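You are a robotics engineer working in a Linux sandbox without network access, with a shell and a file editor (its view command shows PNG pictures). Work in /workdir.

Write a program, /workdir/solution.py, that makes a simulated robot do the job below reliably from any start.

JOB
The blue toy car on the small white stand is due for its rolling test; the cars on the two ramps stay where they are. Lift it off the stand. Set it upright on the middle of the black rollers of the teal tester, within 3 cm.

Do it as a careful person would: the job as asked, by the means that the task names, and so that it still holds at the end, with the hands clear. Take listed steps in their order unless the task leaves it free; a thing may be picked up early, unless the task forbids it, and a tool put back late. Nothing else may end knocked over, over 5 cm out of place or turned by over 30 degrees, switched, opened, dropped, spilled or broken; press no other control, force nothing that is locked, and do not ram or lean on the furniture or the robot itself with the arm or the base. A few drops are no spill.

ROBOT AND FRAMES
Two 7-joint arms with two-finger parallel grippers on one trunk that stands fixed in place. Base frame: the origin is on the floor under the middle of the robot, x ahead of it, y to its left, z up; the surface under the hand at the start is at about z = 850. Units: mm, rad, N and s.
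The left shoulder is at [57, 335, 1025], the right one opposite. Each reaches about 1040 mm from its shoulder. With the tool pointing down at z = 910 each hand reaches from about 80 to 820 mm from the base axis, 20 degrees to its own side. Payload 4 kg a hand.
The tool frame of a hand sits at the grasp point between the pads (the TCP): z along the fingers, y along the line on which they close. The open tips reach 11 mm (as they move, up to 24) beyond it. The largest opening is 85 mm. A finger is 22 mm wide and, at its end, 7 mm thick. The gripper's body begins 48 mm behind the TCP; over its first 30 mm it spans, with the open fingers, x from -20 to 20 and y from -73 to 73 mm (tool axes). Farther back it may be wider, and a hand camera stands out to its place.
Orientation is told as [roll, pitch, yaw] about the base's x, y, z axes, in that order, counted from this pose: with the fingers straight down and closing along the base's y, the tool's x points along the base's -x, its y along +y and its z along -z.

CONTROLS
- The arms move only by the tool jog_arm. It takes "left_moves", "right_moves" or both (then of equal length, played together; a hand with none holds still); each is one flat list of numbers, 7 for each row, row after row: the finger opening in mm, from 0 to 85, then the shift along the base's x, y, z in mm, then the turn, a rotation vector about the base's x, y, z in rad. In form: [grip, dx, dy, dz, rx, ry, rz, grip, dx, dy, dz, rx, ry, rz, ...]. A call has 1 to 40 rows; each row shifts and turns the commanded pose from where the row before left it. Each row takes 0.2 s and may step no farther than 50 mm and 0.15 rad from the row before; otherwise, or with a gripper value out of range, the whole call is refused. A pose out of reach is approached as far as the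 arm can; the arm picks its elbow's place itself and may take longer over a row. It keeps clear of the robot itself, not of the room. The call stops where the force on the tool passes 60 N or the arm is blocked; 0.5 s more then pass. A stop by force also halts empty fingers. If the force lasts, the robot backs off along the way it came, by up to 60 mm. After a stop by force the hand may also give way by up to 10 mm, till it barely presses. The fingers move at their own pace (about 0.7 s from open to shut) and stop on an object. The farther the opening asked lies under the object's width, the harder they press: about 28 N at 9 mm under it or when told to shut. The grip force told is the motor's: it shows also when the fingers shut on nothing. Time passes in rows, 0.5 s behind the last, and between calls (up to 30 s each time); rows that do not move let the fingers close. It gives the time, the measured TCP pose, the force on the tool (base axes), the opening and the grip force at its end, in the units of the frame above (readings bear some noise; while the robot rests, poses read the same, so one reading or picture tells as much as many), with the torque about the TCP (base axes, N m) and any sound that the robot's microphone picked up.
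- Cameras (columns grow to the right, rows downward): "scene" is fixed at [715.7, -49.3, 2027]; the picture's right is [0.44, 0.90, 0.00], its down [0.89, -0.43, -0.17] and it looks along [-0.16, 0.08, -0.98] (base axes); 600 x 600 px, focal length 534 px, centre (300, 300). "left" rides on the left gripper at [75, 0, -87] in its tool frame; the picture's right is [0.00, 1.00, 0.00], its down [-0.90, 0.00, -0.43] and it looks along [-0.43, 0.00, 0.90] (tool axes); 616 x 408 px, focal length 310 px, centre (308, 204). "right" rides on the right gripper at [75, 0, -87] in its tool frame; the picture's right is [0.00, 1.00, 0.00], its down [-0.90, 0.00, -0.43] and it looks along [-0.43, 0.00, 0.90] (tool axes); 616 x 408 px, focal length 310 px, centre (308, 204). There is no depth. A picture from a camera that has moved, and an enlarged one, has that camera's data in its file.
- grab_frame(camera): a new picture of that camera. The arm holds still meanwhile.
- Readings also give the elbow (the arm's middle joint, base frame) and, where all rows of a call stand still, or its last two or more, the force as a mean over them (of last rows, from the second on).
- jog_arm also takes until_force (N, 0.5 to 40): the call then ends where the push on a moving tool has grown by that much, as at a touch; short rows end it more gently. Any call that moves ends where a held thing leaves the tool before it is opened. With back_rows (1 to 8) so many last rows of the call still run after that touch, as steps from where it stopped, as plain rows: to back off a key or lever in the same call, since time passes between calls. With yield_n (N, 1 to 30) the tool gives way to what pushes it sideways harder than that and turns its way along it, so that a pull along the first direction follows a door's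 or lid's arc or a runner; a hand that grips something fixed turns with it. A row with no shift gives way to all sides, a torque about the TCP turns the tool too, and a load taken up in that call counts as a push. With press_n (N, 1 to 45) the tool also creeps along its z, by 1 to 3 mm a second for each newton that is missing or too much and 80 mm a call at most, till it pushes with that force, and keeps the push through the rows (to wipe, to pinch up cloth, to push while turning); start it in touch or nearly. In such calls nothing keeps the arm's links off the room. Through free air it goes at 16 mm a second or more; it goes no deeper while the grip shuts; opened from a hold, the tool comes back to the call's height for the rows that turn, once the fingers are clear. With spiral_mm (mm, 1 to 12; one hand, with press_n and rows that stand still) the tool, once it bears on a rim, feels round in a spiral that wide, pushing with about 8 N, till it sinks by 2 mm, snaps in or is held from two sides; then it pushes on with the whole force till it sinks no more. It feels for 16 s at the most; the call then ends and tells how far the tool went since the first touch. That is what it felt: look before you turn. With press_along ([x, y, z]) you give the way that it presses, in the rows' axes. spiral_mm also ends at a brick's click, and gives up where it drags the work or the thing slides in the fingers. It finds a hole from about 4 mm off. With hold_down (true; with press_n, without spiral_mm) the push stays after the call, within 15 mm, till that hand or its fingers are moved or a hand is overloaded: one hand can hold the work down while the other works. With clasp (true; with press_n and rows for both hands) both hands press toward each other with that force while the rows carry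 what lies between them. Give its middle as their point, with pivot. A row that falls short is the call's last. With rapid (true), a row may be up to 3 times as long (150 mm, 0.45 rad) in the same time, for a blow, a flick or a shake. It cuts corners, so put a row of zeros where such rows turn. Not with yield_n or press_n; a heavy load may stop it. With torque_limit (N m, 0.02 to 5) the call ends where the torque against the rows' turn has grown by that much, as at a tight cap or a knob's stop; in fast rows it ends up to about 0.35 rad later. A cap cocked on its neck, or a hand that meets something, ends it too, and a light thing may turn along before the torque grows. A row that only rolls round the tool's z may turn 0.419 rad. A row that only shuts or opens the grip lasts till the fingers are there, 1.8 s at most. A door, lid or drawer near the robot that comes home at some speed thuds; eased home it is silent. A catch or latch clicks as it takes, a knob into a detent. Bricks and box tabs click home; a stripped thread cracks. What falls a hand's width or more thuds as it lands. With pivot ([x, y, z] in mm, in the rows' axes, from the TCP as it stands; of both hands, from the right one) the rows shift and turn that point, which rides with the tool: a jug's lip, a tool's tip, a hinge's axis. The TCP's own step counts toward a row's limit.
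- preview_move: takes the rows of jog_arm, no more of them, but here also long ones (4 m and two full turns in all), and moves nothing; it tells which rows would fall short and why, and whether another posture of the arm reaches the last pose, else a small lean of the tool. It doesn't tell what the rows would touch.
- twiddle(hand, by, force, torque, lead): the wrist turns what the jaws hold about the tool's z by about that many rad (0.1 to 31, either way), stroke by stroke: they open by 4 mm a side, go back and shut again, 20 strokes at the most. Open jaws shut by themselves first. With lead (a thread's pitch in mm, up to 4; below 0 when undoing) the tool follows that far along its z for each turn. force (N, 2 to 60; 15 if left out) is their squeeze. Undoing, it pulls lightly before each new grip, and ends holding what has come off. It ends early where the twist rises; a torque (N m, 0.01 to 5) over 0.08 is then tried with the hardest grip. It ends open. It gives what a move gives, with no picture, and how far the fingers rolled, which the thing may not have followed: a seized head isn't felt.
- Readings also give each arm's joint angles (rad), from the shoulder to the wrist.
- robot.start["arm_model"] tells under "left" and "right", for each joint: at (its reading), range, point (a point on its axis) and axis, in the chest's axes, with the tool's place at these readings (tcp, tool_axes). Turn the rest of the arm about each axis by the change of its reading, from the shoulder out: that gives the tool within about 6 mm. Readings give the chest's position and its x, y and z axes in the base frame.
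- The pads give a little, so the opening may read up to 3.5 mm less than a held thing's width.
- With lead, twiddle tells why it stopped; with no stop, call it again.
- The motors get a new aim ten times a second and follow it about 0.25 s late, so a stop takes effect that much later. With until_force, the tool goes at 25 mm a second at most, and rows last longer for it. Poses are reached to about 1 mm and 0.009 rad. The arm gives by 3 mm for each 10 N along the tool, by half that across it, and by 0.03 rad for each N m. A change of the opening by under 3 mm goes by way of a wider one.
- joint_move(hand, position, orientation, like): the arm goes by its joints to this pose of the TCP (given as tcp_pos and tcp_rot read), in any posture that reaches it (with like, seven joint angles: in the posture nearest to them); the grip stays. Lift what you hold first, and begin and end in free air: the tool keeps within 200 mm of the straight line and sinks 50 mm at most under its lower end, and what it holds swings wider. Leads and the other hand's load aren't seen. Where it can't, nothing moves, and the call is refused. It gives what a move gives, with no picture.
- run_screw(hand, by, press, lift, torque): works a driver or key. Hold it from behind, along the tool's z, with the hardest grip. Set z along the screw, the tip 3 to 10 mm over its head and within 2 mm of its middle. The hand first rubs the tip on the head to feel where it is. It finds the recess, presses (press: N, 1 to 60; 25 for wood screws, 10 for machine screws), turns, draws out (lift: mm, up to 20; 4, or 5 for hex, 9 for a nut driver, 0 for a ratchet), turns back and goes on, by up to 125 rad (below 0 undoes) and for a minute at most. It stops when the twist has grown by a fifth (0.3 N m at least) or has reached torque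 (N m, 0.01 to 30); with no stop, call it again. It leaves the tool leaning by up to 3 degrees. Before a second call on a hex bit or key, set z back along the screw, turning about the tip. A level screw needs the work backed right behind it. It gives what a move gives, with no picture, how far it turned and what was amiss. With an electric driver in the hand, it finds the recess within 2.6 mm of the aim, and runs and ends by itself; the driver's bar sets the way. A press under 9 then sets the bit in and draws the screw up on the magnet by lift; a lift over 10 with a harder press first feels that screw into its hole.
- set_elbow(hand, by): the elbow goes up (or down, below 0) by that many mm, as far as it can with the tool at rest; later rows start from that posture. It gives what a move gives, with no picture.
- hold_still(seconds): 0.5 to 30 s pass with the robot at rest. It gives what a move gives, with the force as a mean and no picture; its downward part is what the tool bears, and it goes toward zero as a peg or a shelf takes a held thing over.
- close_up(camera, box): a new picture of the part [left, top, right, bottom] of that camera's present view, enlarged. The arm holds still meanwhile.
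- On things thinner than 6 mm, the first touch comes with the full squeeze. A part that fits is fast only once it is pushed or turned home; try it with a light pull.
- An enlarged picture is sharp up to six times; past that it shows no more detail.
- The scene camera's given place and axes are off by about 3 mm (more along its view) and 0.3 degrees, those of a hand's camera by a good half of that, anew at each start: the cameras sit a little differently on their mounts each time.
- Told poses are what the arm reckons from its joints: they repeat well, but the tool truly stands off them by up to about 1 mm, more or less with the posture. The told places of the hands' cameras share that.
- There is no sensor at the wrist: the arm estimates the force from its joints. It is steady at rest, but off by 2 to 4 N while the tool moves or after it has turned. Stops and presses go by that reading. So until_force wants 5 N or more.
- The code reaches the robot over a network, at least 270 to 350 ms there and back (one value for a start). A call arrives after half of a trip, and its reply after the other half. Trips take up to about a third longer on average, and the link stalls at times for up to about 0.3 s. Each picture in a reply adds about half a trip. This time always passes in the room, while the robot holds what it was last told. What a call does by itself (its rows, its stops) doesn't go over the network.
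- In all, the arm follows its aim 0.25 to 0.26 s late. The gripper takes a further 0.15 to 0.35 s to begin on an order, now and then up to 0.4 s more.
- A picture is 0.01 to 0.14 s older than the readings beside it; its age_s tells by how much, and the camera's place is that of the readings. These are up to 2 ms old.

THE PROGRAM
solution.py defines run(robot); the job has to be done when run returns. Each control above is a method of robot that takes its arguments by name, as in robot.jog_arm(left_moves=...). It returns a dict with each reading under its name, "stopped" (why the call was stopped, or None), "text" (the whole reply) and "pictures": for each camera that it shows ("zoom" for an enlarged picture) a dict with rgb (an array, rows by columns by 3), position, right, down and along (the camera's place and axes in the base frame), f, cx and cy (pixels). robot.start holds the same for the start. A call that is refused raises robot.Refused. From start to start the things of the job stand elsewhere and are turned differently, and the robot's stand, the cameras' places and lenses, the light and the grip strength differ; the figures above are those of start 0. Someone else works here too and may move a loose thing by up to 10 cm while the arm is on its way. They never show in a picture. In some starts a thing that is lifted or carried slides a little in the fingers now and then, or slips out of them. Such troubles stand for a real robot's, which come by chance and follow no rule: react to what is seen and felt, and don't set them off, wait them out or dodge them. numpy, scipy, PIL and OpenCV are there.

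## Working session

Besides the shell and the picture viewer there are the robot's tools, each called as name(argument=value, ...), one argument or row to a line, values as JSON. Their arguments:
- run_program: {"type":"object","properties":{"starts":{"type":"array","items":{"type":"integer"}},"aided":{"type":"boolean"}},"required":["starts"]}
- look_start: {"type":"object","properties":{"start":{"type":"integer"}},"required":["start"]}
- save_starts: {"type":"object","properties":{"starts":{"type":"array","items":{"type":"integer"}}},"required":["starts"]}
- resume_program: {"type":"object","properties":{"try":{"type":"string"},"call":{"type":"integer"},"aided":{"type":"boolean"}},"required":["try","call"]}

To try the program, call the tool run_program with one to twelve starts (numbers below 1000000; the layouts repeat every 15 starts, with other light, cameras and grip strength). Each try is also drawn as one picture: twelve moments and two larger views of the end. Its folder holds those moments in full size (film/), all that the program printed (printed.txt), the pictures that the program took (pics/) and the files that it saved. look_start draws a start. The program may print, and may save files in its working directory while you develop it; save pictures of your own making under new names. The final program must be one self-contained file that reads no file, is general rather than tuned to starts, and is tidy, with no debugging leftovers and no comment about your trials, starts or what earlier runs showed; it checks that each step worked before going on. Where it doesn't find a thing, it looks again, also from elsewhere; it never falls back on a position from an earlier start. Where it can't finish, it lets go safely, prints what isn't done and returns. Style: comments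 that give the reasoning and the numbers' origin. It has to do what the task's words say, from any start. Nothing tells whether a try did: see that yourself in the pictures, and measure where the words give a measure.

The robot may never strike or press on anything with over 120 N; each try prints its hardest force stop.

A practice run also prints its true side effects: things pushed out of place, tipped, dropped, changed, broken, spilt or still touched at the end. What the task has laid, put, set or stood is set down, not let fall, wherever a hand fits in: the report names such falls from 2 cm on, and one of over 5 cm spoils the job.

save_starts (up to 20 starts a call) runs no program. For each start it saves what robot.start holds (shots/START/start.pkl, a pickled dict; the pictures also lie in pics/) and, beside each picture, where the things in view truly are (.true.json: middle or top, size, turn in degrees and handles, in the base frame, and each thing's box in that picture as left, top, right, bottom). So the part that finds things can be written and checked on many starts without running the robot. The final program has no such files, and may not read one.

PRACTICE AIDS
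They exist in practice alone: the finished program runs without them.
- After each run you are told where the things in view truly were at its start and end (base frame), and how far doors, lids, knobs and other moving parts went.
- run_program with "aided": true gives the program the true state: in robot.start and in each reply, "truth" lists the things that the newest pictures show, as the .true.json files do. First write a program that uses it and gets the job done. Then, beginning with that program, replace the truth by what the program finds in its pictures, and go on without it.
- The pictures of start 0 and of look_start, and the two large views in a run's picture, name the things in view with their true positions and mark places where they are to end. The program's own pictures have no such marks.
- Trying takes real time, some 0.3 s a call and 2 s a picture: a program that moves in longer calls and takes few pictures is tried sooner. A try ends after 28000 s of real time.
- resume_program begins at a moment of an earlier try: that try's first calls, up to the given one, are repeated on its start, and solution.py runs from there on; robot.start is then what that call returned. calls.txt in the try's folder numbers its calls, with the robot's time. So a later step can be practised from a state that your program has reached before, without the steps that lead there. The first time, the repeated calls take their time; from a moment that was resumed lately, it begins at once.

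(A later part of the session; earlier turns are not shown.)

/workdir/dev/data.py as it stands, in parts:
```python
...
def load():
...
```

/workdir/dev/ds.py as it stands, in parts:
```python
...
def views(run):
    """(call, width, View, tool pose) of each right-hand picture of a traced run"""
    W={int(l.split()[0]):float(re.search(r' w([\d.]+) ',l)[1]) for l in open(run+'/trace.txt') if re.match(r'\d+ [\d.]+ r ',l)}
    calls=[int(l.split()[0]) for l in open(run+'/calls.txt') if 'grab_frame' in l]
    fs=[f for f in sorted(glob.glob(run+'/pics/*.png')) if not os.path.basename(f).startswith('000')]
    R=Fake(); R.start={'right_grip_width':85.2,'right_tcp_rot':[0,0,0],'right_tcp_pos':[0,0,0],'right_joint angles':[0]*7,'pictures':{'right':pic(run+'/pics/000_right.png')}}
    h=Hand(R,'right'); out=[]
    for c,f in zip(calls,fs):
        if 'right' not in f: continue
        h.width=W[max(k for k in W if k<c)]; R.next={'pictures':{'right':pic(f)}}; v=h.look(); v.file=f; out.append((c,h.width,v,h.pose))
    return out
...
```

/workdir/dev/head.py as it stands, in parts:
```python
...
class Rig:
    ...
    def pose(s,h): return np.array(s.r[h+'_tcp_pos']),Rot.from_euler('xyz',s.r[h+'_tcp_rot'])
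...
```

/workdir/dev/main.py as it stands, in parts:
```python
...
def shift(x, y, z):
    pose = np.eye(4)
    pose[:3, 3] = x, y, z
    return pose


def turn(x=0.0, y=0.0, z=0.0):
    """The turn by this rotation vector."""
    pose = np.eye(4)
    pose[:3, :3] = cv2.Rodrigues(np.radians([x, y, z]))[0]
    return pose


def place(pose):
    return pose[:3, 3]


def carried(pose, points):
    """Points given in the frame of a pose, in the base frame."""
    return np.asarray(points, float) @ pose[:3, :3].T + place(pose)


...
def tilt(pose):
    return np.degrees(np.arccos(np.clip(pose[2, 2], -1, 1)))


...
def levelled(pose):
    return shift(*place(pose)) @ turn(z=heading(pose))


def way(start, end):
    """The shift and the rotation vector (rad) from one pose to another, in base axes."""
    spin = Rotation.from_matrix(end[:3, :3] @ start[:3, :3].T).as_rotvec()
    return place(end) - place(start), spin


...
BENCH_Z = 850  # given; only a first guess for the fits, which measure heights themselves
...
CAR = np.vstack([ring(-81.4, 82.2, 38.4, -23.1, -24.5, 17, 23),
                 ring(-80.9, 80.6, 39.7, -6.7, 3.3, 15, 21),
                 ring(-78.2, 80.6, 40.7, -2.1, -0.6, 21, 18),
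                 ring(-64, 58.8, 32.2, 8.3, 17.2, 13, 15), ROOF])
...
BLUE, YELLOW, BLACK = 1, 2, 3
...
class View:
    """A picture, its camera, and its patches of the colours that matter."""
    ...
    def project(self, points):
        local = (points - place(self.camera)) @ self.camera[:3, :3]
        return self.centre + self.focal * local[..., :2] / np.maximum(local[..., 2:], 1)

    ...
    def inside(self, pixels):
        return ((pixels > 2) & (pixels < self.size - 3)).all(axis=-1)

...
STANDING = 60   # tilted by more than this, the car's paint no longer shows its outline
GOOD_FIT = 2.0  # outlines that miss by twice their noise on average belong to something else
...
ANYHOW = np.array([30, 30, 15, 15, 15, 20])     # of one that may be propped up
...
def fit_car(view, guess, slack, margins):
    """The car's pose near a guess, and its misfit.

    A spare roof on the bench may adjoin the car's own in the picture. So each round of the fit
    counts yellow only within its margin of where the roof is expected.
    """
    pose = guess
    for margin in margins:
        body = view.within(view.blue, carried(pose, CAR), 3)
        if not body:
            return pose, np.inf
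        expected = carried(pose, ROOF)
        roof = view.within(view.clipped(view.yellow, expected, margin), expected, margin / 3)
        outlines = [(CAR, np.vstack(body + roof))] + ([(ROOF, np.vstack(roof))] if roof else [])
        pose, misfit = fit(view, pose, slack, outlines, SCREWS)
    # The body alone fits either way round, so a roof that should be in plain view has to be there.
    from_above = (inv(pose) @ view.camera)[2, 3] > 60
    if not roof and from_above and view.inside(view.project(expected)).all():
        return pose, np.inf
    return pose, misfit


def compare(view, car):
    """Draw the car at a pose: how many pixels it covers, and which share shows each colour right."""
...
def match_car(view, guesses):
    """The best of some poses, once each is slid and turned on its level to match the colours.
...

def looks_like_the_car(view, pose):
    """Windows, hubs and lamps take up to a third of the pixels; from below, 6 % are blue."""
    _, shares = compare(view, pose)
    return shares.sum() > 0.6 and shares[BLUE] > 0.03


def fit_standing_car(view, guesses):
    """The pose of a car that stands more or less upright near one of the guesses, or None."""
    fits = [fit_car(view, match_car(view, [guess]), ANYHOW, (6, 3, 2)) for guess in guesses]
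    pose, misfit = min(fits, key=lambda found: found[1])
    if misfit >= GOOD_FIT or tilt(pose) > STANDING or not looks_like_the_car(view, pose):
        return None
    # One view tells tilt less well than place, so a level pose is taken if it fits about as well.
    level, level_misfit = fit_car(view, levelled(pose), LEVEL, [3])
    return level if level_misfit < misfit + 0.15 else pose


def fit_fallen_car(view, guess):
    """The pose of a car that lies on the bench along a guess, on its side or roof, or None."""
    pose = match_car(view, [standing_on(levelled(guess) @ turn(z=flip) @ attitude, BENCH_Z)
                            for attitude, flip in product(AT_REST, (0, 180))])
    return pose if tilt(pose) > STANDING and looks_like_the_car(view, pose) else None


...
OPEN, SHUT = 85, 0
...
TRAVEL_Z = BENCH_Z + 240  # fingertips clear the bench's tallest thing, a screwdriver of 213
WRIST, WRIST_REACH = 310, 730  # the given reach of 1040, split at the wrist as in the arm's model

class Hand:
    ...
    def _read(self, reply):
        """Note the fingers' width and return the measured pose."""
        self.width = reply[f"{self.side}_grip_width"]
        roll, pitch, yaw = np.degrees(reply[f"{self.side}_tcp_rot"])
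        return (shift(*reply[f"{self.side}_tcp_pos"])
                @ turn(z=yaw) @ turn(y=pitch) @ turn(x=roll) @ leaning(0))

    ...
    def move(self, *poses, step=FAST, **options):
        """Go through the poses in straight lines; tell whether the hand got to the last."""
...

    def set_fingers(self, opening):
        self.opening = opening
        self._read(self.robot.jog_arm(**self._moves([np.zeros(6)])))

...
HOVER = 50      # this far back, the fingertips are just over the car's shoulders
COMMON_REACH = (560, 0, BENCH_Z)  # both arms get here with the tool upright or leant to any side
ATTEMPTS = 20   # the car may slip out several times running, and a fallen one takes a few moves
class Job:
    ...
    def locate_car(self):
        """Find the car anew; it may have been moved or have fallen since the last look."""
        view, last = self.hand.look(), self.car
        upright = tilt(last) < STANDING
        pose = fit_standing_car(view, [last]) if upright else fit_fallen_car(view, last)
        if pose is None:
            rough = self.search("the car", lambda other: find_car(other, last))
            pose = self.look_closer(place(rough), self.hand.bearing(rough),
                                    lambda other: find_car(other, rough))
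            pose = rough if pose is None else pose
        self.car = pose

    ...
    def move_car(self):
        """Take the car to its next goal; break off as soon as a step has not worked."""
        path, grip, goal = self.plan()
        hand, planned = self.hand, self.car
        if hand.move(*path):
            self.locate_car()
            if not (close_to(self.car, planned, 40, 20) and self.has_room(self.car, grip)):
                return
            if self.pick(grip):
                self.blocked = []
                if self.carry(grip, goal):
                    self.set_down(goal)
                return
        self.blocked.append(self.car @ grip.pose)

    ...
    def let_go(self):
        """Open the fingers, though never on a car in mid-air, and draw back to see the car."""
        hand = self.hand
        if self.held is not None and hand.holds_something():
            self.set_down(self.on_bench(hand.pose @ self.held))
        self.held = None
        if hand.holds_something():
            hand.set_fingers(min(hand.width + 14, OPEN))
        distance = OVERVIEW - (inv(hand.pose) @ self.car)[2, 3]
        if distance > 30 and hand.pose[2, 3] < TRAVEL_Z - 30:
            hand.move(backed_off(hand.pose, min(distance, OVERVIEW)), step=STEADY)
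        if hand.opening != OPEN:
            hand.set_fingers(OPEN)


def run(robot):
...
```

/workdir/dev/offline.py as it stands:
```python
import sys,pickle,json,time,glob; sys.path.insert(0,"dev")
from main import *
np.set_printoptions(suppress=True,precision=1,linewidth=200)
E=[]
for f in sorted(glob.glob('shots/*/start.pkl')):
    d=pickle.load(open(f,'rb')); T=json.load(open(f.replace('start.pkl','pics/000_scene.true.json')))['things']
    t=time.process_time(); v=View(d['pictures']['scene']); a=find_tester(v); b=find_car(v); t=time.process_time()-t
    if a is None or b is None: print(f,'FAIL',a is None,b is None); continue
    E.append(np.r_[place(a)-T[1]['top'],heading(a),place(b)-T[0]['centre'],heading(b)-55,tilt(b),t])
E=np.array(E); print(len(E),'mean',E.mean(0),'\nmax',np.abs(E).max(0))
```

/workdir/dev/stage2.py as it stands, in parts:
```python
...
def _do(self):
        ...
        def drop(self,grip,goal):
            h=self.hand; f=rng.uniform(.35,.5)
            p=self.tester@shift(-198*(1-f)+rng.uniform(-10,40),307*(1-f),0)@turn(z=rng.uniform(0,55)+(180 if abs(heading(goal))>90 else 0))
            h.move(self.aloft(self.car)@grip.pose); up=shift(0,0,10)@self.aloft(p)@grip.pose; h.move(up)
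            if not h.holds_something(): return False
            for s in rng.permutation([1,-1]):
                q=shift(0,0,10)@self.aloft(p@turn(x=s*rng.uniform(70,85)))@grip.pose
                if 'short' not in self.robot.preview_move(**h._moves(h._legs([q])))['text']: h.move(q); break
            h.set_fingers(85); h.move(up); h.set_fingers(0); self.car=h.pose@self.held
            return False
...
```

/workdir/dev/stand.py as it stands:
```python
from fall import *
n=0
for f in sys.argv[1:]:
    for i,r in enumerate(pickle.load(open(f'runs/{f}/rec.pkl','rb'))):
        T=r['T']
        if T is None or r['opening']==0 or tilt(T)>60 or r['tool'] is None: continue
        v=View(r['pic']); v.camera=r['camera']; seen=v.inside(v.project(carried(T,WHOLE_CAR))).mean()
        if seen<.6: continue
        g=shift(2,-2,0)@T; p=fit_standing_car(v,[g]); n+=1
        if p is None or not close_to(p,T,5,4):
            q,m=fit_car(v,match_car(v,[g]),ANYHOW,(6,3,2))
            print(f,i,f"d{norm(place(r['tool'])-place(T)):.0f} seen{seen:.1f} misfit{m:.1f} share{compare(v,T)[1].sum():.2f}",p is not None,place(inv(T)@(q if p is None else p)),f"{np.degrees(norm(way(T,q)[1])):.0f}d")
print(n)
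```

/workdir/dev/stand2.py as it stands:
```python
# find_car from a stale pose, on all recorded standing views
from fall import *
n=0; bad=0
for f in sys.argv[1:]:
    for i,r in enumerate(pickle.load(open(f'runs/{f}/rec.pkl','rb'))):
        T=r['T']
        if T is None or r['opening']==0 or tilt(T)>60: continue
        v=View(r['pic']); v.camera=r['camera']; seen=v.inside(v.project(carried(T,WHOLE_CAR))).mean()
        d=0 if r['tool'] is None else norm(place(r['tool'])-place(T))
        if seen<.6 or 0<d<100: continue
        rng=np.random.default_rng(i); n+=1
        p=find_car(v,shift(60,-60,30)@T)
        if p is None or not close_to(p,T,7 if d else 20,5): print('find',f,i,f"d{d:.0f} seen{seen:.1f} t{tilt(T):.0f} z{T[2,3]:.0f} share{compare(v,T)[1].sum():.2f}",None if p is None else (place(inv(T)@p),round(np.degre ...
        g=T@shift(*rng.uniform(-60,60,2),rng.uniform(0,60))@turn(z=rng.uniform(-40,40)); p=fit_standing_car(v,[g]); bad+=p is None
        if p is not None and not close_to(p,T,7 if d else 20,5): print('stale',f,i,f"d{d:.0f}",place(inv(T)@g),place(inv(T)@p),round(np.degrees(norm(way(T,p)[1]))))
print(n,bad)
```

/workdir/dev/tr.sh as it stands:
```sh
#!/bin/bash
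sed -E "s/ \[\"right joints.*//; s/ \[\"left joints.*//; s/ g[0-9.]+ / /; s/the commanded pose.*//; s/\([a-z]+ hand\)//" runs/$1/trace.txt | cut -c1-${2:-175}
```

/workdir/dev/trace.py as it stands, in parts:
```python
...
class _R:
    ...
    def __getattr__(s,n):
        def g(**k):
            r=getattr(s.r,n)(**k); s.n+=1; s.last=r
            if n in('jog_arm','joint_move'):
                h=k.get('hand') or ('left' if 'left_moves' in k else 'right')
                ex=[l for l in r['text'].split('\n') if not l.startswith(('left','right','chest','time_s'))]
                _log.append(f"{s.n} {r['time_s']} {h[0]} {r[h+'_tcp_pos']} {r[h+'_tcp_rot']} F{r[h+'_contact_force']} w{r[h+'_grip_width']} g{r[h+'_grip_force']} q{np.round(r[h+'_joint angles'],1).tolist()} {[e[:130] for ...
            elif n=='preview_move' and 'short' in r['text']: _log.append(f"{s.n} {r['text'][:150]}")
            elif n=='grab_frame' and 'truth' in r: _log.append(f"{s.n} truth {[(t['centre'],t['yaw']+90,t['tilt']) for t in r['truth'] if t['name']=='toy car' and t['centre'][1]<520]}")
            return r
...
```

```bash
cd /workdir && python - <<'E'
s=open('dev/main.py').read()
s=s.replace("COMMON_REACH = (560, 0, BENCH_Z)  # both arms get here with the tool upright or leant to any side","COMMON_REACH = (660, 0, BENCH_Z)  # both arms just get here with the tool upright")
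s=s.replace('''        """Note the fingers' width and return the measured pose."""
        self.width = reply[f"{self.side}_grip_width"]
''','''        """Note the fingers' width and the elbow's height, and return the measured pose."""
        self.width = reply[f"{self.side}_grip_width"]
        self.elbow_z = reply[f"{self.side}_elbow"][2]
''')
s=s.replace('''    def set_fingers(self, opening):''','''    def keep_elbow_up(self):
        """The elbow sinks as the wrist twists; too low, the forearm would sweep the bench's tools."""
        if self.elbow_z < ELBOW_Z:
            self._read(self.robot.set_elbow(hand=self.side, by=ELBOW_Z + 50 - self.elbow_z))

    def set_fingers(self, opening):''')
s=s.replace('''WRIST, WRIST_REACH''','''ELBOW_Z = TRAVEL_Z + 110  # the forearm is 100 thick and sinks as the hand goes down
WRIST, WRIST_REACH''',1)
s=s.replace('''        if hand.move(*path):
            self.locate_car()''','''        if hand.move(*path):
            hand.keep_elbow_up()
            self.locate_car()''')
s=s.replace('''        if hand.opening != OPEN:
            hand.set_fingers(OPEN)
''','''        if hand.opening != OPEN:
            hand.set_fingers(OPEN)
        hand.keep_elbow_up()
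''')
open('dev/main.py','w').write(s)
s=open('dev/trace.py').read()
s=s.replace("('jog_arm','joint_move')","('jog_arm','joint_move','set_elbow')").replace("not l.startswith(('left','right','chest','time_s'))","not l.startswith(('left','right','chest','time_s','hardest','stops so'))").replace("{s.n} {r['time_s']} {h[0]} ","{s.n} {r['time_s']} {h[0]} {'ELB ' if n=='set_elbow' else ''}").replace(" q{np.round"," e{r[h+'_elbow'][2]:.0f} q{np.round")
open('dev/trace.py','w').write(s)
s=open('dev/stage2.py').read()
s=s.replace("for s in rng.permutation([1,-1]):","for s in (1,-1):").replace("if 'short' not in","if q[1,2]<0 and 'short' not in").replace("rng.uniform(70,85)","rng.uniform(72,95)")
s=s.replace("h.set_fingers(85); h.move(up)","h.set_fingers(85); h.move(up)")
open('dev/stage2.py','w').write(s)
E
grep -B1 -m2 "thud" runs/016_start4?/trace.txt | cut -c1-170; sed -i "s/R.start={'right_grip_width'/R.start={'right_elbow':[0,0,0],'right_grip_width'/" dev/ds.py
```

```text
runs/016_start40/trace.txt-16 29.7 r [724.5, -24.9, 1019.8] [1.227, -0.227, 0.181] F[2.6, 5.8, 0.5] w81.2 g31.6 q[-0.2, 1.6, -2.0, 0.6, 0.8, 1.4, 3.1] ['the right forearm
runs/016_start40/trace.txt:17 30.9 r [725.0, -25.6, 1020.2] [1.227, -0.23, 0.181] F[1.1, 6.2, 1.8] w85.2 g0.1 q[-0.2, 1.6, -2.0, 0.6, 0.8, 1.4, 3.1] ['the right forearm l
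--
runs/016_start41/trace.txt-49 86.3 r [689.1, -47.9, 992.6] [-1.429, -0.079, 1.449] F[1.7, -2.0, -4.1] w85.3 g0.0 q[0.3, 1.0, -0.8, 1.8, 2.4, 1.6, 2.3] 
runs/016_start41/trace.txt:50 90.3 r [684.9, -46.0, 974.2] [0.009, -0.525, 0.923] F[0.0, 0.2, -0.8] w85.3 g0.0 q[-0.2, 1.2, -1.5, 1.2, 1.2, 1.2, 3.1] ['heard: thud']
--
runs/016_start42/trace.txt-78 137.8 r [688.2, 46.2, 991.6] [-1.288, -0.155, 1.433] F[-3.7, 1.0, -5.0] w81.2 g30.5 q[-1.7, -1.2, -1.9, 1.5, 0.8, 0.1, 2.6] 
runs/016_start42/trace.txt:79 139.0 r [688.3, 46.6, 993.2] [-1.29, -0.157, 1.433] F[-8.3, 1.1, 1.0] w85.2 g0.1 q[-1.7, -1.2, -1.9, 1.5, 0.8, 0.1, 2.6] ['heard: thud']
```

```bash
cd /workdir && sed -i 's/q=shift(0,0,10)@self.aloft/q=shift(0,20,rng.uniform(0,70))@self.aloft/' dev/stage2.py && cat dev/main.py dev/aid.py dev/stage2.py dev/trace.py > solution.py && python -c "import solution"
```

```text
(no output)
```

run_program(
  starts=[40,42,43],
  aided=true,
)

```text
start 40: the program ran to its end; ended at 48 s after 26 calls; force stops 0; side effects: car tipped; car was dropped, not set down; toy car was let fall 11 cm into its place; picture: runs/017_start40/film.png
truly, at the start (base frame, mm): toy car middle [637.0, 92.0, 915.0], turned -35.0 degrees; tester rollers top [835.0, -215.0, 899.0], turned -90.0 degrees; car roof middle [647.0, 106.0, 941.0], turned -35.0 degrees; roof screw middle [651.0, 112.0, 942.0], turned -35.0 degrees; front right wheel middle [579.0, 73.0, 897.0], turned to 0.0 degrees (shut 0.0, open 360.0); bonnet screw middle [618.0, 65.0, 923.0], turned -35.0 degrees; rear right wheel middle [636.0, 155.0, 897.0], turned to 0.0 degrees (shut 0.0, open 360.0); front left wheel middle [639.0, 31.0, 897.0], turned to 0.0 degrees (shut 0.0, open 360.0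); rear left wheel middle [696.0, 113.0, 897.0], turned to 0.0 degrees (shut 0.0, open 360.0); start button middle [669.0, -185.0, 887.0], slid to -0.0 (shut 0.0, open 3.0)
truly, at the end (base frame, mm): toy car middle [827.0, -110.0, 888.0], turned 94.0 degrees; tester rollers top [835.0, -215.0, 899.0], turned -90.0 degrees; front right wheel middle [778.0, -113.0, 929.0], turned to -4.5 degrees (shut 0.0, open 360.0); first test roller middle [772.0, -215.0, 894.0], turned to 0.0 degrees (shut 0.0, open 360.0); start button middle [669.0, -185.0, 887.0], slid to -0.0 (shut 0.0, open 3.0); bonnet screw middle [794.0, -120.0, 884.0], turned 94.0 degrees; second test roller middle [799.0, -215.0, 894.0], turned to 0.0 degrees (shut 0.0, open 360.0); rear right wheel middle [877.0, -107.0, 929.0], turned to -4.5 degrees (shut 0.0, open 360.0); stop button middle [669.0, -245.0, 887.0], slid to -0.0 (shut 0.0, open 3.0); front left wheel middle [775.0, -81.0, 863.0], turned to 16.1 degrees (shut 0.0, open 360.0); car roof middle [846.0, -133.0, 876.0], turned 94.0 degrees; roof screw middle [852.0, -133.0, 876.0], turned 94.0 degrees; cordless screwdriver middle [685.0, -365.0, 975.0], turned -90.0 degrees; third test roller middle [872.0, -215.0, 894.0], turned to 0.0 degrees (shut 0.0, open 360.0); car roof middle [645.0, -86.0, 853.0], turned -80.0 degrees; fourth test roller middle [899.0, -215.0, 894.0], turned to 0.0 degrees (shut 0.0, open 360.0)
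truly, parts that move: front right wheel turns from 0 (shut) to 360 (open) degrees: 0 at the start, -4.5 to 0 on the way, -4.5 at the end; rear right wheel turns from 0 (shut) to 360 (open) degrees: 0 at the start, -4.5 to 0 on the way, -4.5 at the end; front left wheel turns from 0 (shut) to 360 (open) degrees: 0 at the start, 0 to 16.1 on the way, 16.1 at the end; rear left wheel turns from 0 (shut) to 360 (open) degrees: 0 at the start, -90.5 to 0 on the way, -90.5 at the end; start button slides from 0 (shut) to 3 (open) mm: -0 at the start, -0 to -0 on the way, -0 at the end; front left wheel turns from 0 (shut) to 360 (open) degrees: 0.1 at the start, 0.1 to 0.1 on the way, 0.1 at the end; rear left wheel turns from 0 (shut) to 360 (open) degrees: 0.1 at the start, 0.1 to 0.1 on the way, 0.1 at the end; front left wheel turns from 0 (shut) to 360 (open) degrees: 0.3 at the start, 0.3 to 0.3 on the way, 0.3 at the end
[-11, 107, -10] h5 t116 e2/1
Not done: the car is not set on the rollers (neither hand finds a way to grip and move the car).

start 42: the program ran to its end; ended at 192 s after 100 calls; force stops 0; side effects: none; picture: runs/017_start42/film.png
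truly, at the start (base frame, mm): toy car middle [587.0, 192.0, 915.0], turned -35.0 degrees; tester rollers top [785.0, -115.0, 899.0], turned -90.0 degrees; direction switch middle [615.0, -265.0, 1039.0], slid to -5.0 (shut -5.0, open 5.0); car roof middle [432.0, 761.0, 933.0], turned -90.0 degrees; roof screw middle [438.0, 761.0, 935.0], turned -90.0 degrees; bonnet screw middle [385.0, 762.0, 907.0], turned -90.0 degrees; front left wheel middle [373.0, 725.0, 878.0], turned to 0.1 degrees (shut 0.0, open 360.0); toy car middle [419.0, 761.0, 904.0], turned -90.0 degrees; rear left wheel middle [472.0, 724.0, 894.0], turned to 0.1 degrees (shut 0.0, open 360.0); cordless screwdriver middle [635.0, -265.0, 975.0], turned -90.0 degrees; spare screw middle [530.0, -238.0, 859.0], turned -55.0 degrees; spare screw middle [539.0, -225.0, 858.0], turned -70.0 degrees; parts tray middle [532.0, -250.0, 862.0], turned -92.0 degrees; spare screw middle [530.0, -256.0, 858.0], turned -130.0 degrees; front left wheel middle [535.0, 725.0, 905.0], turned to 0.3 degrees (shut 0.0, open 360.0); stop button middle [619.0, -145.0, 887.0], slid to -0.0 (shut 0.0, open 3.0)
truly, at the end (base frame, mm): toy car middle [785.0, -117.0, 934.0], turned -90.0 degrees; tester rollers top [785.0, -115.0, 899.0], turned -90.0 degrees; bonnet screw middle [752.0, -117.0, 942.0], turned -90.0 degrees; car roof middle [802.0, -117.0, 961.0], turned -90.0 degrees; roof screw middle [809.0, -117.0, 961.0], turned -90.0 degrees; front right wheel middle [736.0, -80.0, 916.0], turned to -50.0 degrees (shut 0.0, open 360.0); front left wheel middle [736.0, -154.0, 916.0], turned to -234.3 degrees (shut 0.0, open 360.0); first test roller middle [722.0, -115.0, 894.0], turned to 0.1 degrees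 (shut 0.0, open 360.0); cordless screwdriver middle [635.0, -265.0, 975.0], turned -90.0 degrees; second test roller middle [749.0, -115.0, 894.0], turned to -0.0 degrees (shut 0.0, open 360.0); stop button middle [619.0, -145.0, 887.0], slid to -0.0 (shut 0.0, open 3.0); start button middle [619.0, -85.0, 887.0], slid to -0.0 (shut 0.0, open 3.0); rear right wheel middle [836.0, -80.0, 916.0], turned to -125.8 degrees (shut 0.0, open 360.0); third test roller middle [822.0, -115.0, 894.0], turned to 0.0 degrees (shut 0.0, open 360.0); fourth test roller middle [849.0, -115.0, 894.0], turned to 0.1 degrees (shut 0.0, open 360.0); car roof middle [617.0, 14.0, 853.0], turned -80.0 degrees
truly, parts that move: direction switch slides from -5 (shut) to 5 (open) mm: -5 at the start, -5 to -5 on the way, -5 at the end; front left wheel turns from 0 (shut) to 360 (open) degrees: 0.1 at the start, 0.1 to 0.1 on the way, 0.1 at the end; rear left wheel turns from 0 (shut) to 360 (open) degrees: 0.1 at the start, -345.2 to 0.1 on the way, -345.2 at the end; front left wheel turns from 0 (shut) to 360 (open) degrees: 0.3 at the start, 0.3 to 0.3 on the way, 0.3 at the end; stop button slides from 0 (shut) to 3 (open) mm: -0 at the start, -0 to -0 on the way, -0 at the end; start button slides from 0 (shut) to 3 (open) mm: -0 at the start, -0 to -0 on the way, -0 at the end; first test roller turns from 0 (shut) to 360 (open) degrees: 0 at the start, 0 to 0.1 on the way, 0.1 at the end; second test roller turns from 0 (shut) to 360 (open) degrees: 0 at the start, 0 to 0 on the way, -0 at the end
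[-12, 184, -14] h43 t0 e2/1 -> r seated e2/0
[-74, 172, -9] h35 t116 e3/1 -> r [-116, 143, -4] h78 t49 e51/101 -> l [-67, 148, -13] h-11 t0 e1/1 -> r seated e2/0

start 43: the program ran to its end; ended at 134 s after 79 calls; force stops 0; side effects: none; picture: runs/017_start43/film.png
truly, at the start (base frame, mm): toy car middle [587.0, 142.0, 915.0], turned -35.0 degrees; tester rollers top [785.0, -165.0, 899.0], turned -90.0 degrees; car roof middle [597.0, 156.0, 941.0], turned -35.0 degrees; roof screw middle [601.0, 162.0, 942.0], turned -35.0 degrees; bonnet screw middle [568.0, 115.0, 923.0], turned -35.0 degrees; front right wheel middle [529.0, 123.0, 897.0], turned to 0.0 degrees (shut 0.0, open 360.0); rear right wheel middle [586.0, 205.0, 897.0], turned to 0.0 degrees (shut 0.0, open 360.0); front left wheel middle [589.0, 81.0, 897.0], turned to 0.0 degrees (shut 0.0, open 360.0); rear left wheel middle [646.0, 163.0, 897.0], turned to 0.0 degrees (shut 0.0, open 360.0); direction switch middle [615.0, -315.0, 1039.0], slid to -5.0 (shut -5.0, open 5.0); cordless screwdriver middle [635.0, -315.0, 975.0], turned -90.0 degrees; spare screw middle [530.0, -288.0, 859.0], turned -55.0 degrees; spare screw middle [539.0, -275.0, 858.0], turned -70.0 degrees; parts tray middle [532.0, -300.0, 862.0], turned -92.0 degrees; spare screw middle [530.0, -306.0, 858.0], turned -130.0 degrees; stop button middle [619.0, -195.0, 887.0], slid to -0.0 (shut 0.0, open 3.0)
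truly, at the end (base frame, mm): toy car middle [785.0, -165.0, 934.0], turned -90.0 degrees; bonnet screw middle [752.0, -165.0, 942.0], turned -90.0 degrees; car roof middle [803.0, -165.0, 961.0], turned -90.0 degrees; roof screw middle [809.0, -165.0, 961.0], turned -90.0 degrees; front left wheel middle [736.0, -201.0, 916.0], turned to 423.4 degrees (shut 0.0, open 360.0); front right wheel middle [736.0, -128.0, 916.0], turned to 309.2 degrees (shut 0.0, open 360.0); direction switch middle [615.0, -315.0, 1039.0], slid to -5.0 (shut -5.0, open 5.0); first test roller middle [722.0, -165.0, 894.0], turned to -0.0 degrees (shut 0.0, open 360.0); second test roller middle [749.0, -165.0, 894.0], turned to 0.0 degrees (shut 0.0, open 360.0); cordless screwdriver middle [635.0, -315.0, 975.0], turned -90.0 degrees; stop button middle [619.0, -195.0, 887.0], slid to -0.0 (shut 0.0, open 3.0); start button middle [619.0, -135.0, 887.0], slid to -0.0 (shut 0.0, open 3.0); rear right wheel middle [836.0, -129.0, 916.0], turned to -38.8 degrees (shut 0.0, open 360.0); third test roller middle [822.0, -165.0, 894.0], turned to -0.0 degrees (shut 0.0, open 360.0); fourth test roller middle [849.0, -165.0, 894.0], turned to 0.0 degrees (shut 0.0, open 360.0); car roof middle [660.0, -31.0, 853.0], turned -80.0 degrees
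truly, parts that move: front right wheel turns from 0 (shut) to 360 (open) degrees: 0 at the start, 0 to 309.2 on the way, 309.2 at the end; rear right wheel turns from 0 (shut) to 360 (open) degrees: 0 at the start, -44.9 to 92.3 on the way, -38.8 at the end; front left wheel turns from 0 (shut) to 360 (open) degrees: 0 at the start, 0 to 423.4 on the way, 423.4 at the end; rear left wheel turns from 0 (shut) to 360 (open) degrees: 0 at the start, -388.4 to 0.3 on the way, -381.1 at the end; direction switch slides from -5 (shut) to 5 (open) mm: -5 at the start, -5 to -5 on the way, -5 at the end; stop button slides from 0 (shut) to 3 (open) mm: -0 at the start, -0 to -0 on the way, -0 at the end; start button slides from 0 (shut) to 3 (open) mm: -0 at the start, -0 to -0 on the way, -0 at the end; first test roller turns from 0 (shut) to 360 (open) degrees: 0 at the start, 0 to 0 on the way, -0 at the end
[-103, 146, -11] h44 t2 e2/1 -> r seated e1/0
[-135, 150, -14] h-3 t0 e2/0 -> r seated e2/0
```

```bash
cd /workdir && export OMP_NUM_THREADS=1; dev/tr.sh 017_start42 150 | grep -n -B14 -A10 "t4[89]\." | grep -v "would fall" | cut -c1-160; python dev/stand.py 017_start42 017_start43;  python dev/stand2.py 017_start42 017_start43
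```

```text
70-  locate_car:  [718.2, 58.2, 888.1] h33.1 t116.0
71-60 103.2 r [683.0, 73.9, 944.6] [-0.518, -0.466, 0.836] F[-2.4, -0.1, -1.4] w80.0 e1222 q[0.3, 1.1, -1.1, 1.1, 1.6, 1.3, 2.4] 
72-61 truth [([713.0, 59.0, 888.0], 215.0, 116)]
73-  locate_car:  [718.3, 60.0, 888.1] h33.6 t116.0
74-62 107.3 r [715.2, 71.7, 905.0] [-0.505, -0.469, 0.831] F[0.2, -0.1, -0.3] w80.0 e1192 q[0.3, 1.2, -1.1, 1.1, 1.7, 1.3, 2.4] 
75-63 113.1 r [715.2, 71.5, 905.6] [-0.506, -0.471, 0.831] F[0.5, 1.6, -1.0] w57.5 e1193 q[0.3, 1.2, -1.1, 1.1, 1.7, 1.3, 2.4] 
76-64 114.8 r [715.1, 72.4, 989.6] [-0.503, -0.47, 0.831] F[0.2, 2.3, -1.7] w57.5 e1224 q[0.4, 1.1, -1.2, 0.9, 1.6, 1.4, 2.6] 
77-65 118.5 r [748.1, 59.8, 1001.1] [0.976, -0.307, -0.435] F[0.5, 1.6, -0.2] w57.5 e1147 q[-0.2, 1.3, -1.5, 1.3, 1.5, 0.6, 1.7] 
78-66 123.3 r [748.6, 59.4, 917.1] [0.988, -0.3, -0.44] F[0.5, -1.3, 4.6] w57.5 e1103 q[-0.2, 1.4, -1.4, 1.4, 1.7, 0.5, 1.5] 
79-67 125.2 r [748.4, 59.3, 916.8] [0.988, -0.297, -0.44] F[0.9, -1.2, 0.5] w71.5 e1103 q[-0.2, 1.4, -1.4, 1.4, 1.7, 0.5, 1.5] 
80-68 127.6 r [670.4, -46.6, 994.9] [0.981, -0.307, -0.438] F[0.0, -1.5, 1.0] w71.5 e1171 q[-0.6, 1.2, -1.6, 1.7, 1.6, 0.5, 1.5] 
81-69 129.2 r [670.5, -46.5, 993.5] [0.981, -0.307, -0.438] F[0.4, -0.8, 0.0] w85.2 e1171 q[-0.6, 1.2, -1.6, 1.7, 1.6, 0.5, 1.5] 
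82-70 131.0 r ELB [670.5, -46.6, 993.6] [0.981, -0.307, -0.438] F[-0.7, -2.4, 1.2] w85.2 e1249 q[-0.5, 1.0, -1.3, 1.7, 1.4, 0.3, 1.6] 
83-71 truth [([720.0, 32.0, 885.0], -11.0, 0)]
84:  locate_car:  [670.4, 27.2, 893.5] h77.5 t49.5
85-73 137.0 r [337.1, -437.8, 1131.1] [0.004, 0.002, -0.349] F[1.2, -3.9, 0.7] w85.2 e1355 q[-1.5, 0.7, -2.0, 1.6, 0.6, 1.8, 2.3] 
87-  PLAN left w81 z[ 0.64  0.   -0.77] x[-0.77  0.   -0.64] legs4 goal [786.2, -116.4, 932.5] h-0.4 t0.2
88-76 146.5 l [529.9, 241.2, 1116.4] [0.005, 0.143, 2.429] F[5.2, -0.4, 4.4] w85.2 e1425 q[-0.0, 0.3, -0.3, 1.3, 0.0, 1.4, 0.5] 
89-77 149.7 l [658.2, 51.9, 1057.5] [-0.082, 0.161, 1.438] F[5.1, -1.9, 1.2] w85.2 e1300 q[0.3, 0.9, -0.4, 0.5, 0.2, 1.6, 1.2] 
90-78 truth [([720.0, 32.0, 885.0], -11.0, 0)]
91-79 truth [([720.0, 32.0, 885.0], -11.0, 0)]
92-81 157.0 l [622.7, 74.1, 1089.8] [-0.005, -0.262, -0.434] F[2.6, -0.9, -1.3] w85.2 e1361 q[0.1, 0.7, -0.7, 1.0, 0.5, 1.4, 2.9] 
93-82 truth [([720.0, 32.0, 885.0], -11.0, 0)]
94-  locate_car:  [720.5, 31.6, 884.4] h-11.3 t0.1
017_start42 16 d142 seen1.0 misfit0.8 share0.76 True [ 2.6  3.9 -2. ] 2d
017_start43 3 d245 seen0.8 misfit0.3 share0.85 True [ 2.9 -0.9 -4.7] 1d
30
24 1
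```

```bash
cd /workdir && export OMP_NUM_THREADS=1; grep PLAN runs/017_start42/trace.txt | grep w56; cat > /tmp/t.py <<'E'
import sys; sys.path.insert(0,'dev')
from fall import *
r=pickle.load(open('runs/017_start42/rec.pkl','rb'))[16]; v=View(r['pic']); v.camera=r['camera']; T=r['T']
rng=np.random.default_rng(0)
for k in range(8):
    g=shift(*(np.array([738,70,897])+rng.normal(0,2,3)))@turn(x=-38*(k<6))
    m0=match_car(v,[g]); p,m=fit_car(v,m0,ANYHOW,(6,3,2))
    print(place(inv(T)@m0),place(inv(T)@p),f"{np.degrees(norm(way(T,p)[1])):.0f}d misfit {m:.1f}",(100*compare(v,p)[1]).round(),v.inside(v.project(carried(p,CAR))).mean().round(2))
E
python /tmp/t.py
```

```text
  PLAN right w56 z[ 0.5   0.87 -0.  ] x[-0.87  0.5  -0.  ] legs4 goal [744.2, 75.3, 900.8] h-0.4 t38.0
[-20.   30.1  13.4] [-48.5 -13.9   8.6] 101d misfit 1.5 [ 0. 57.  0.  8.] 0.87
[-20.4  29.7  12.8] [-48.5 -13.9   8.6] 101d misfit 1.5 [ 0. 57.  0.  8.] 0.87
[-19.8  32.1  10.7] [-42.6  -8.4   6.9] 100d misfit 1.6 [ 0. 57.  0.  8.] 0.91
[-18.8  29.4  12.2] [-48.5 -13.9   8.6] 101d misfit 1.5 [ 0. 57.  0.  8.] 0.87
[-16.4  29.9   9.6] [-46.3 -16.1  13.5] 90d misfit 1.9 [ 0. 58.  0.  5.] 1.0
[-18.6  30.7  11.5] [-42.8  -8.5   7. ] 100d misfit 1.6 [ 0. 57.  0.  8.] 0.9
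[-15.4  -4.   11.8] [ 3.1  4.5 -2.4] 2d misfit 0.8 [ 0. 67.  9.  3.] 0.99
[-2.6 -4.8 12.8] [ 3.1  4.5 -2.5] 2d misfit 0.8 [ 0. 67.  9.  3.] 0.99
```

```bash
cd /workdir && export OMP_NUM_THREADS=1; python - <<'E'
s=open('dev/main.py').read()
a=s.index("    # The body alone fits either way round"); b=s.index("    return pose, misfit\n\n\ndef compare")
s=s[:a]+s[b:]
a=s.index('def looks_like_the_car'); b=s.index('    # One view tells tilt')
s=s[:a]+'''def looks_right(view, car, colour):
    """Whether the picture agrees with the car's drawing, this colour included.

    Windows, hubs and lamps are not drawn and take up to a third of the pixels. Of the roof from
    the side, or of the paint from below, 6 % or more still show.
    """
    _, shares = compare(view, car)
    return shares.sum() > 0.6 and shares[colour] > 0.03


def fit_standing_car(view, guesses):
    """The pose of a car that stands more or less upright near one of the guesses, or None."""
    fits = [fit_car(view, match_car(view, [guess]), ANYHOW, (6, 3, 2)) for guess in guesses]
    # The body alone fits either way round, so the roof has to be there.
    fits = [(pose, misfit) for pose, misfit in fits
            if misfit < GOOD_FIT and tilt(pose) < STANDING and looks_right(view, pose, YELLOW)]
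    if not fits:
        return None
    pose, misfit = min(fits, key=lambda found: found[1])
'''+s[b:]
s=s.replace("looks_like_the_car(view, pose)","looks_right(view, pose, BLUE)")
s=s.replace('''        upright = tilt(last) < STANDING
        pose = fit_standing_car(view, [last]) if upright else fit_fallen_car(view, last)
''','''        if tilt(last) > STANDING:
            pose = fit_fallen_car(view, last)
        else:  # a car that was let go aslant will have settled on its wheels
            pose = fit_standing_car(view, [last] if tilt(last) < 10 else [last, levelled(last)])
''')
open('dev/main.py','w').write(s)
E
python dev/stand.py 014_start4{0,1,2,3} 016_start4{0,1,2} 017_start4{2,3};  python dev/stand2.py 014_start4{0,1,2,3} 016_start4{0,1,2} 017_start4{2,3} | grep -v "stale.* d0 "; python dev/offline.py; cat dev/main.py dev/trace.py > solution.py
```

```text
014_start41 10 d142 seen1.0 misfit1.2 share0.76 True [ 1.   2.6 -0.9] 5d
016_start40 24 d165 seen1.0 misfit0.9 share0.80 True [0.3 2.2 3.2] 5d
016_start40 31 d165 seen1.0 misfit0.6 share0.86 True [-4.2  0.3  4.1] 1d
017_start42 16 d142 seen1.0 misfit0.8 share0.76 True [ 2.6  3.9 -2. ] 2d
017_start43 3 d245 seen0.8 misfit0.3 share0.85 True [ 2.9 -0.9 -4.7] 1d
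148
find 016_start40 17 d0 seen1.0 t0 z885 share0.65 (array([ -3.3,  -2.8, -19.7]), 0)
find 016_start40 21 d0 seen1.0 t0 z885 share0.66 (array([ -3.4,  -2.4, -20. ]), 0)
find 016_start40 24 d165 seen1.0 t0 z885 share0.80 (array([0.3, 2.2, 3.2]), 5)
find 016_start42 13 d0 seen1.0 t0 z885 share0.60 (array([ 13.1, -17.1, -21.4]), 172)
109 13
20 mean [ 0.5 -2.1 -2.3 -0.1 -0.4 -0.2 -1.9 -9.2  2.2  0.6] 
max [  9.3   8.7  11.8   0.7  10.3  16.3  22.8 180.8  41.4   0.9]
```

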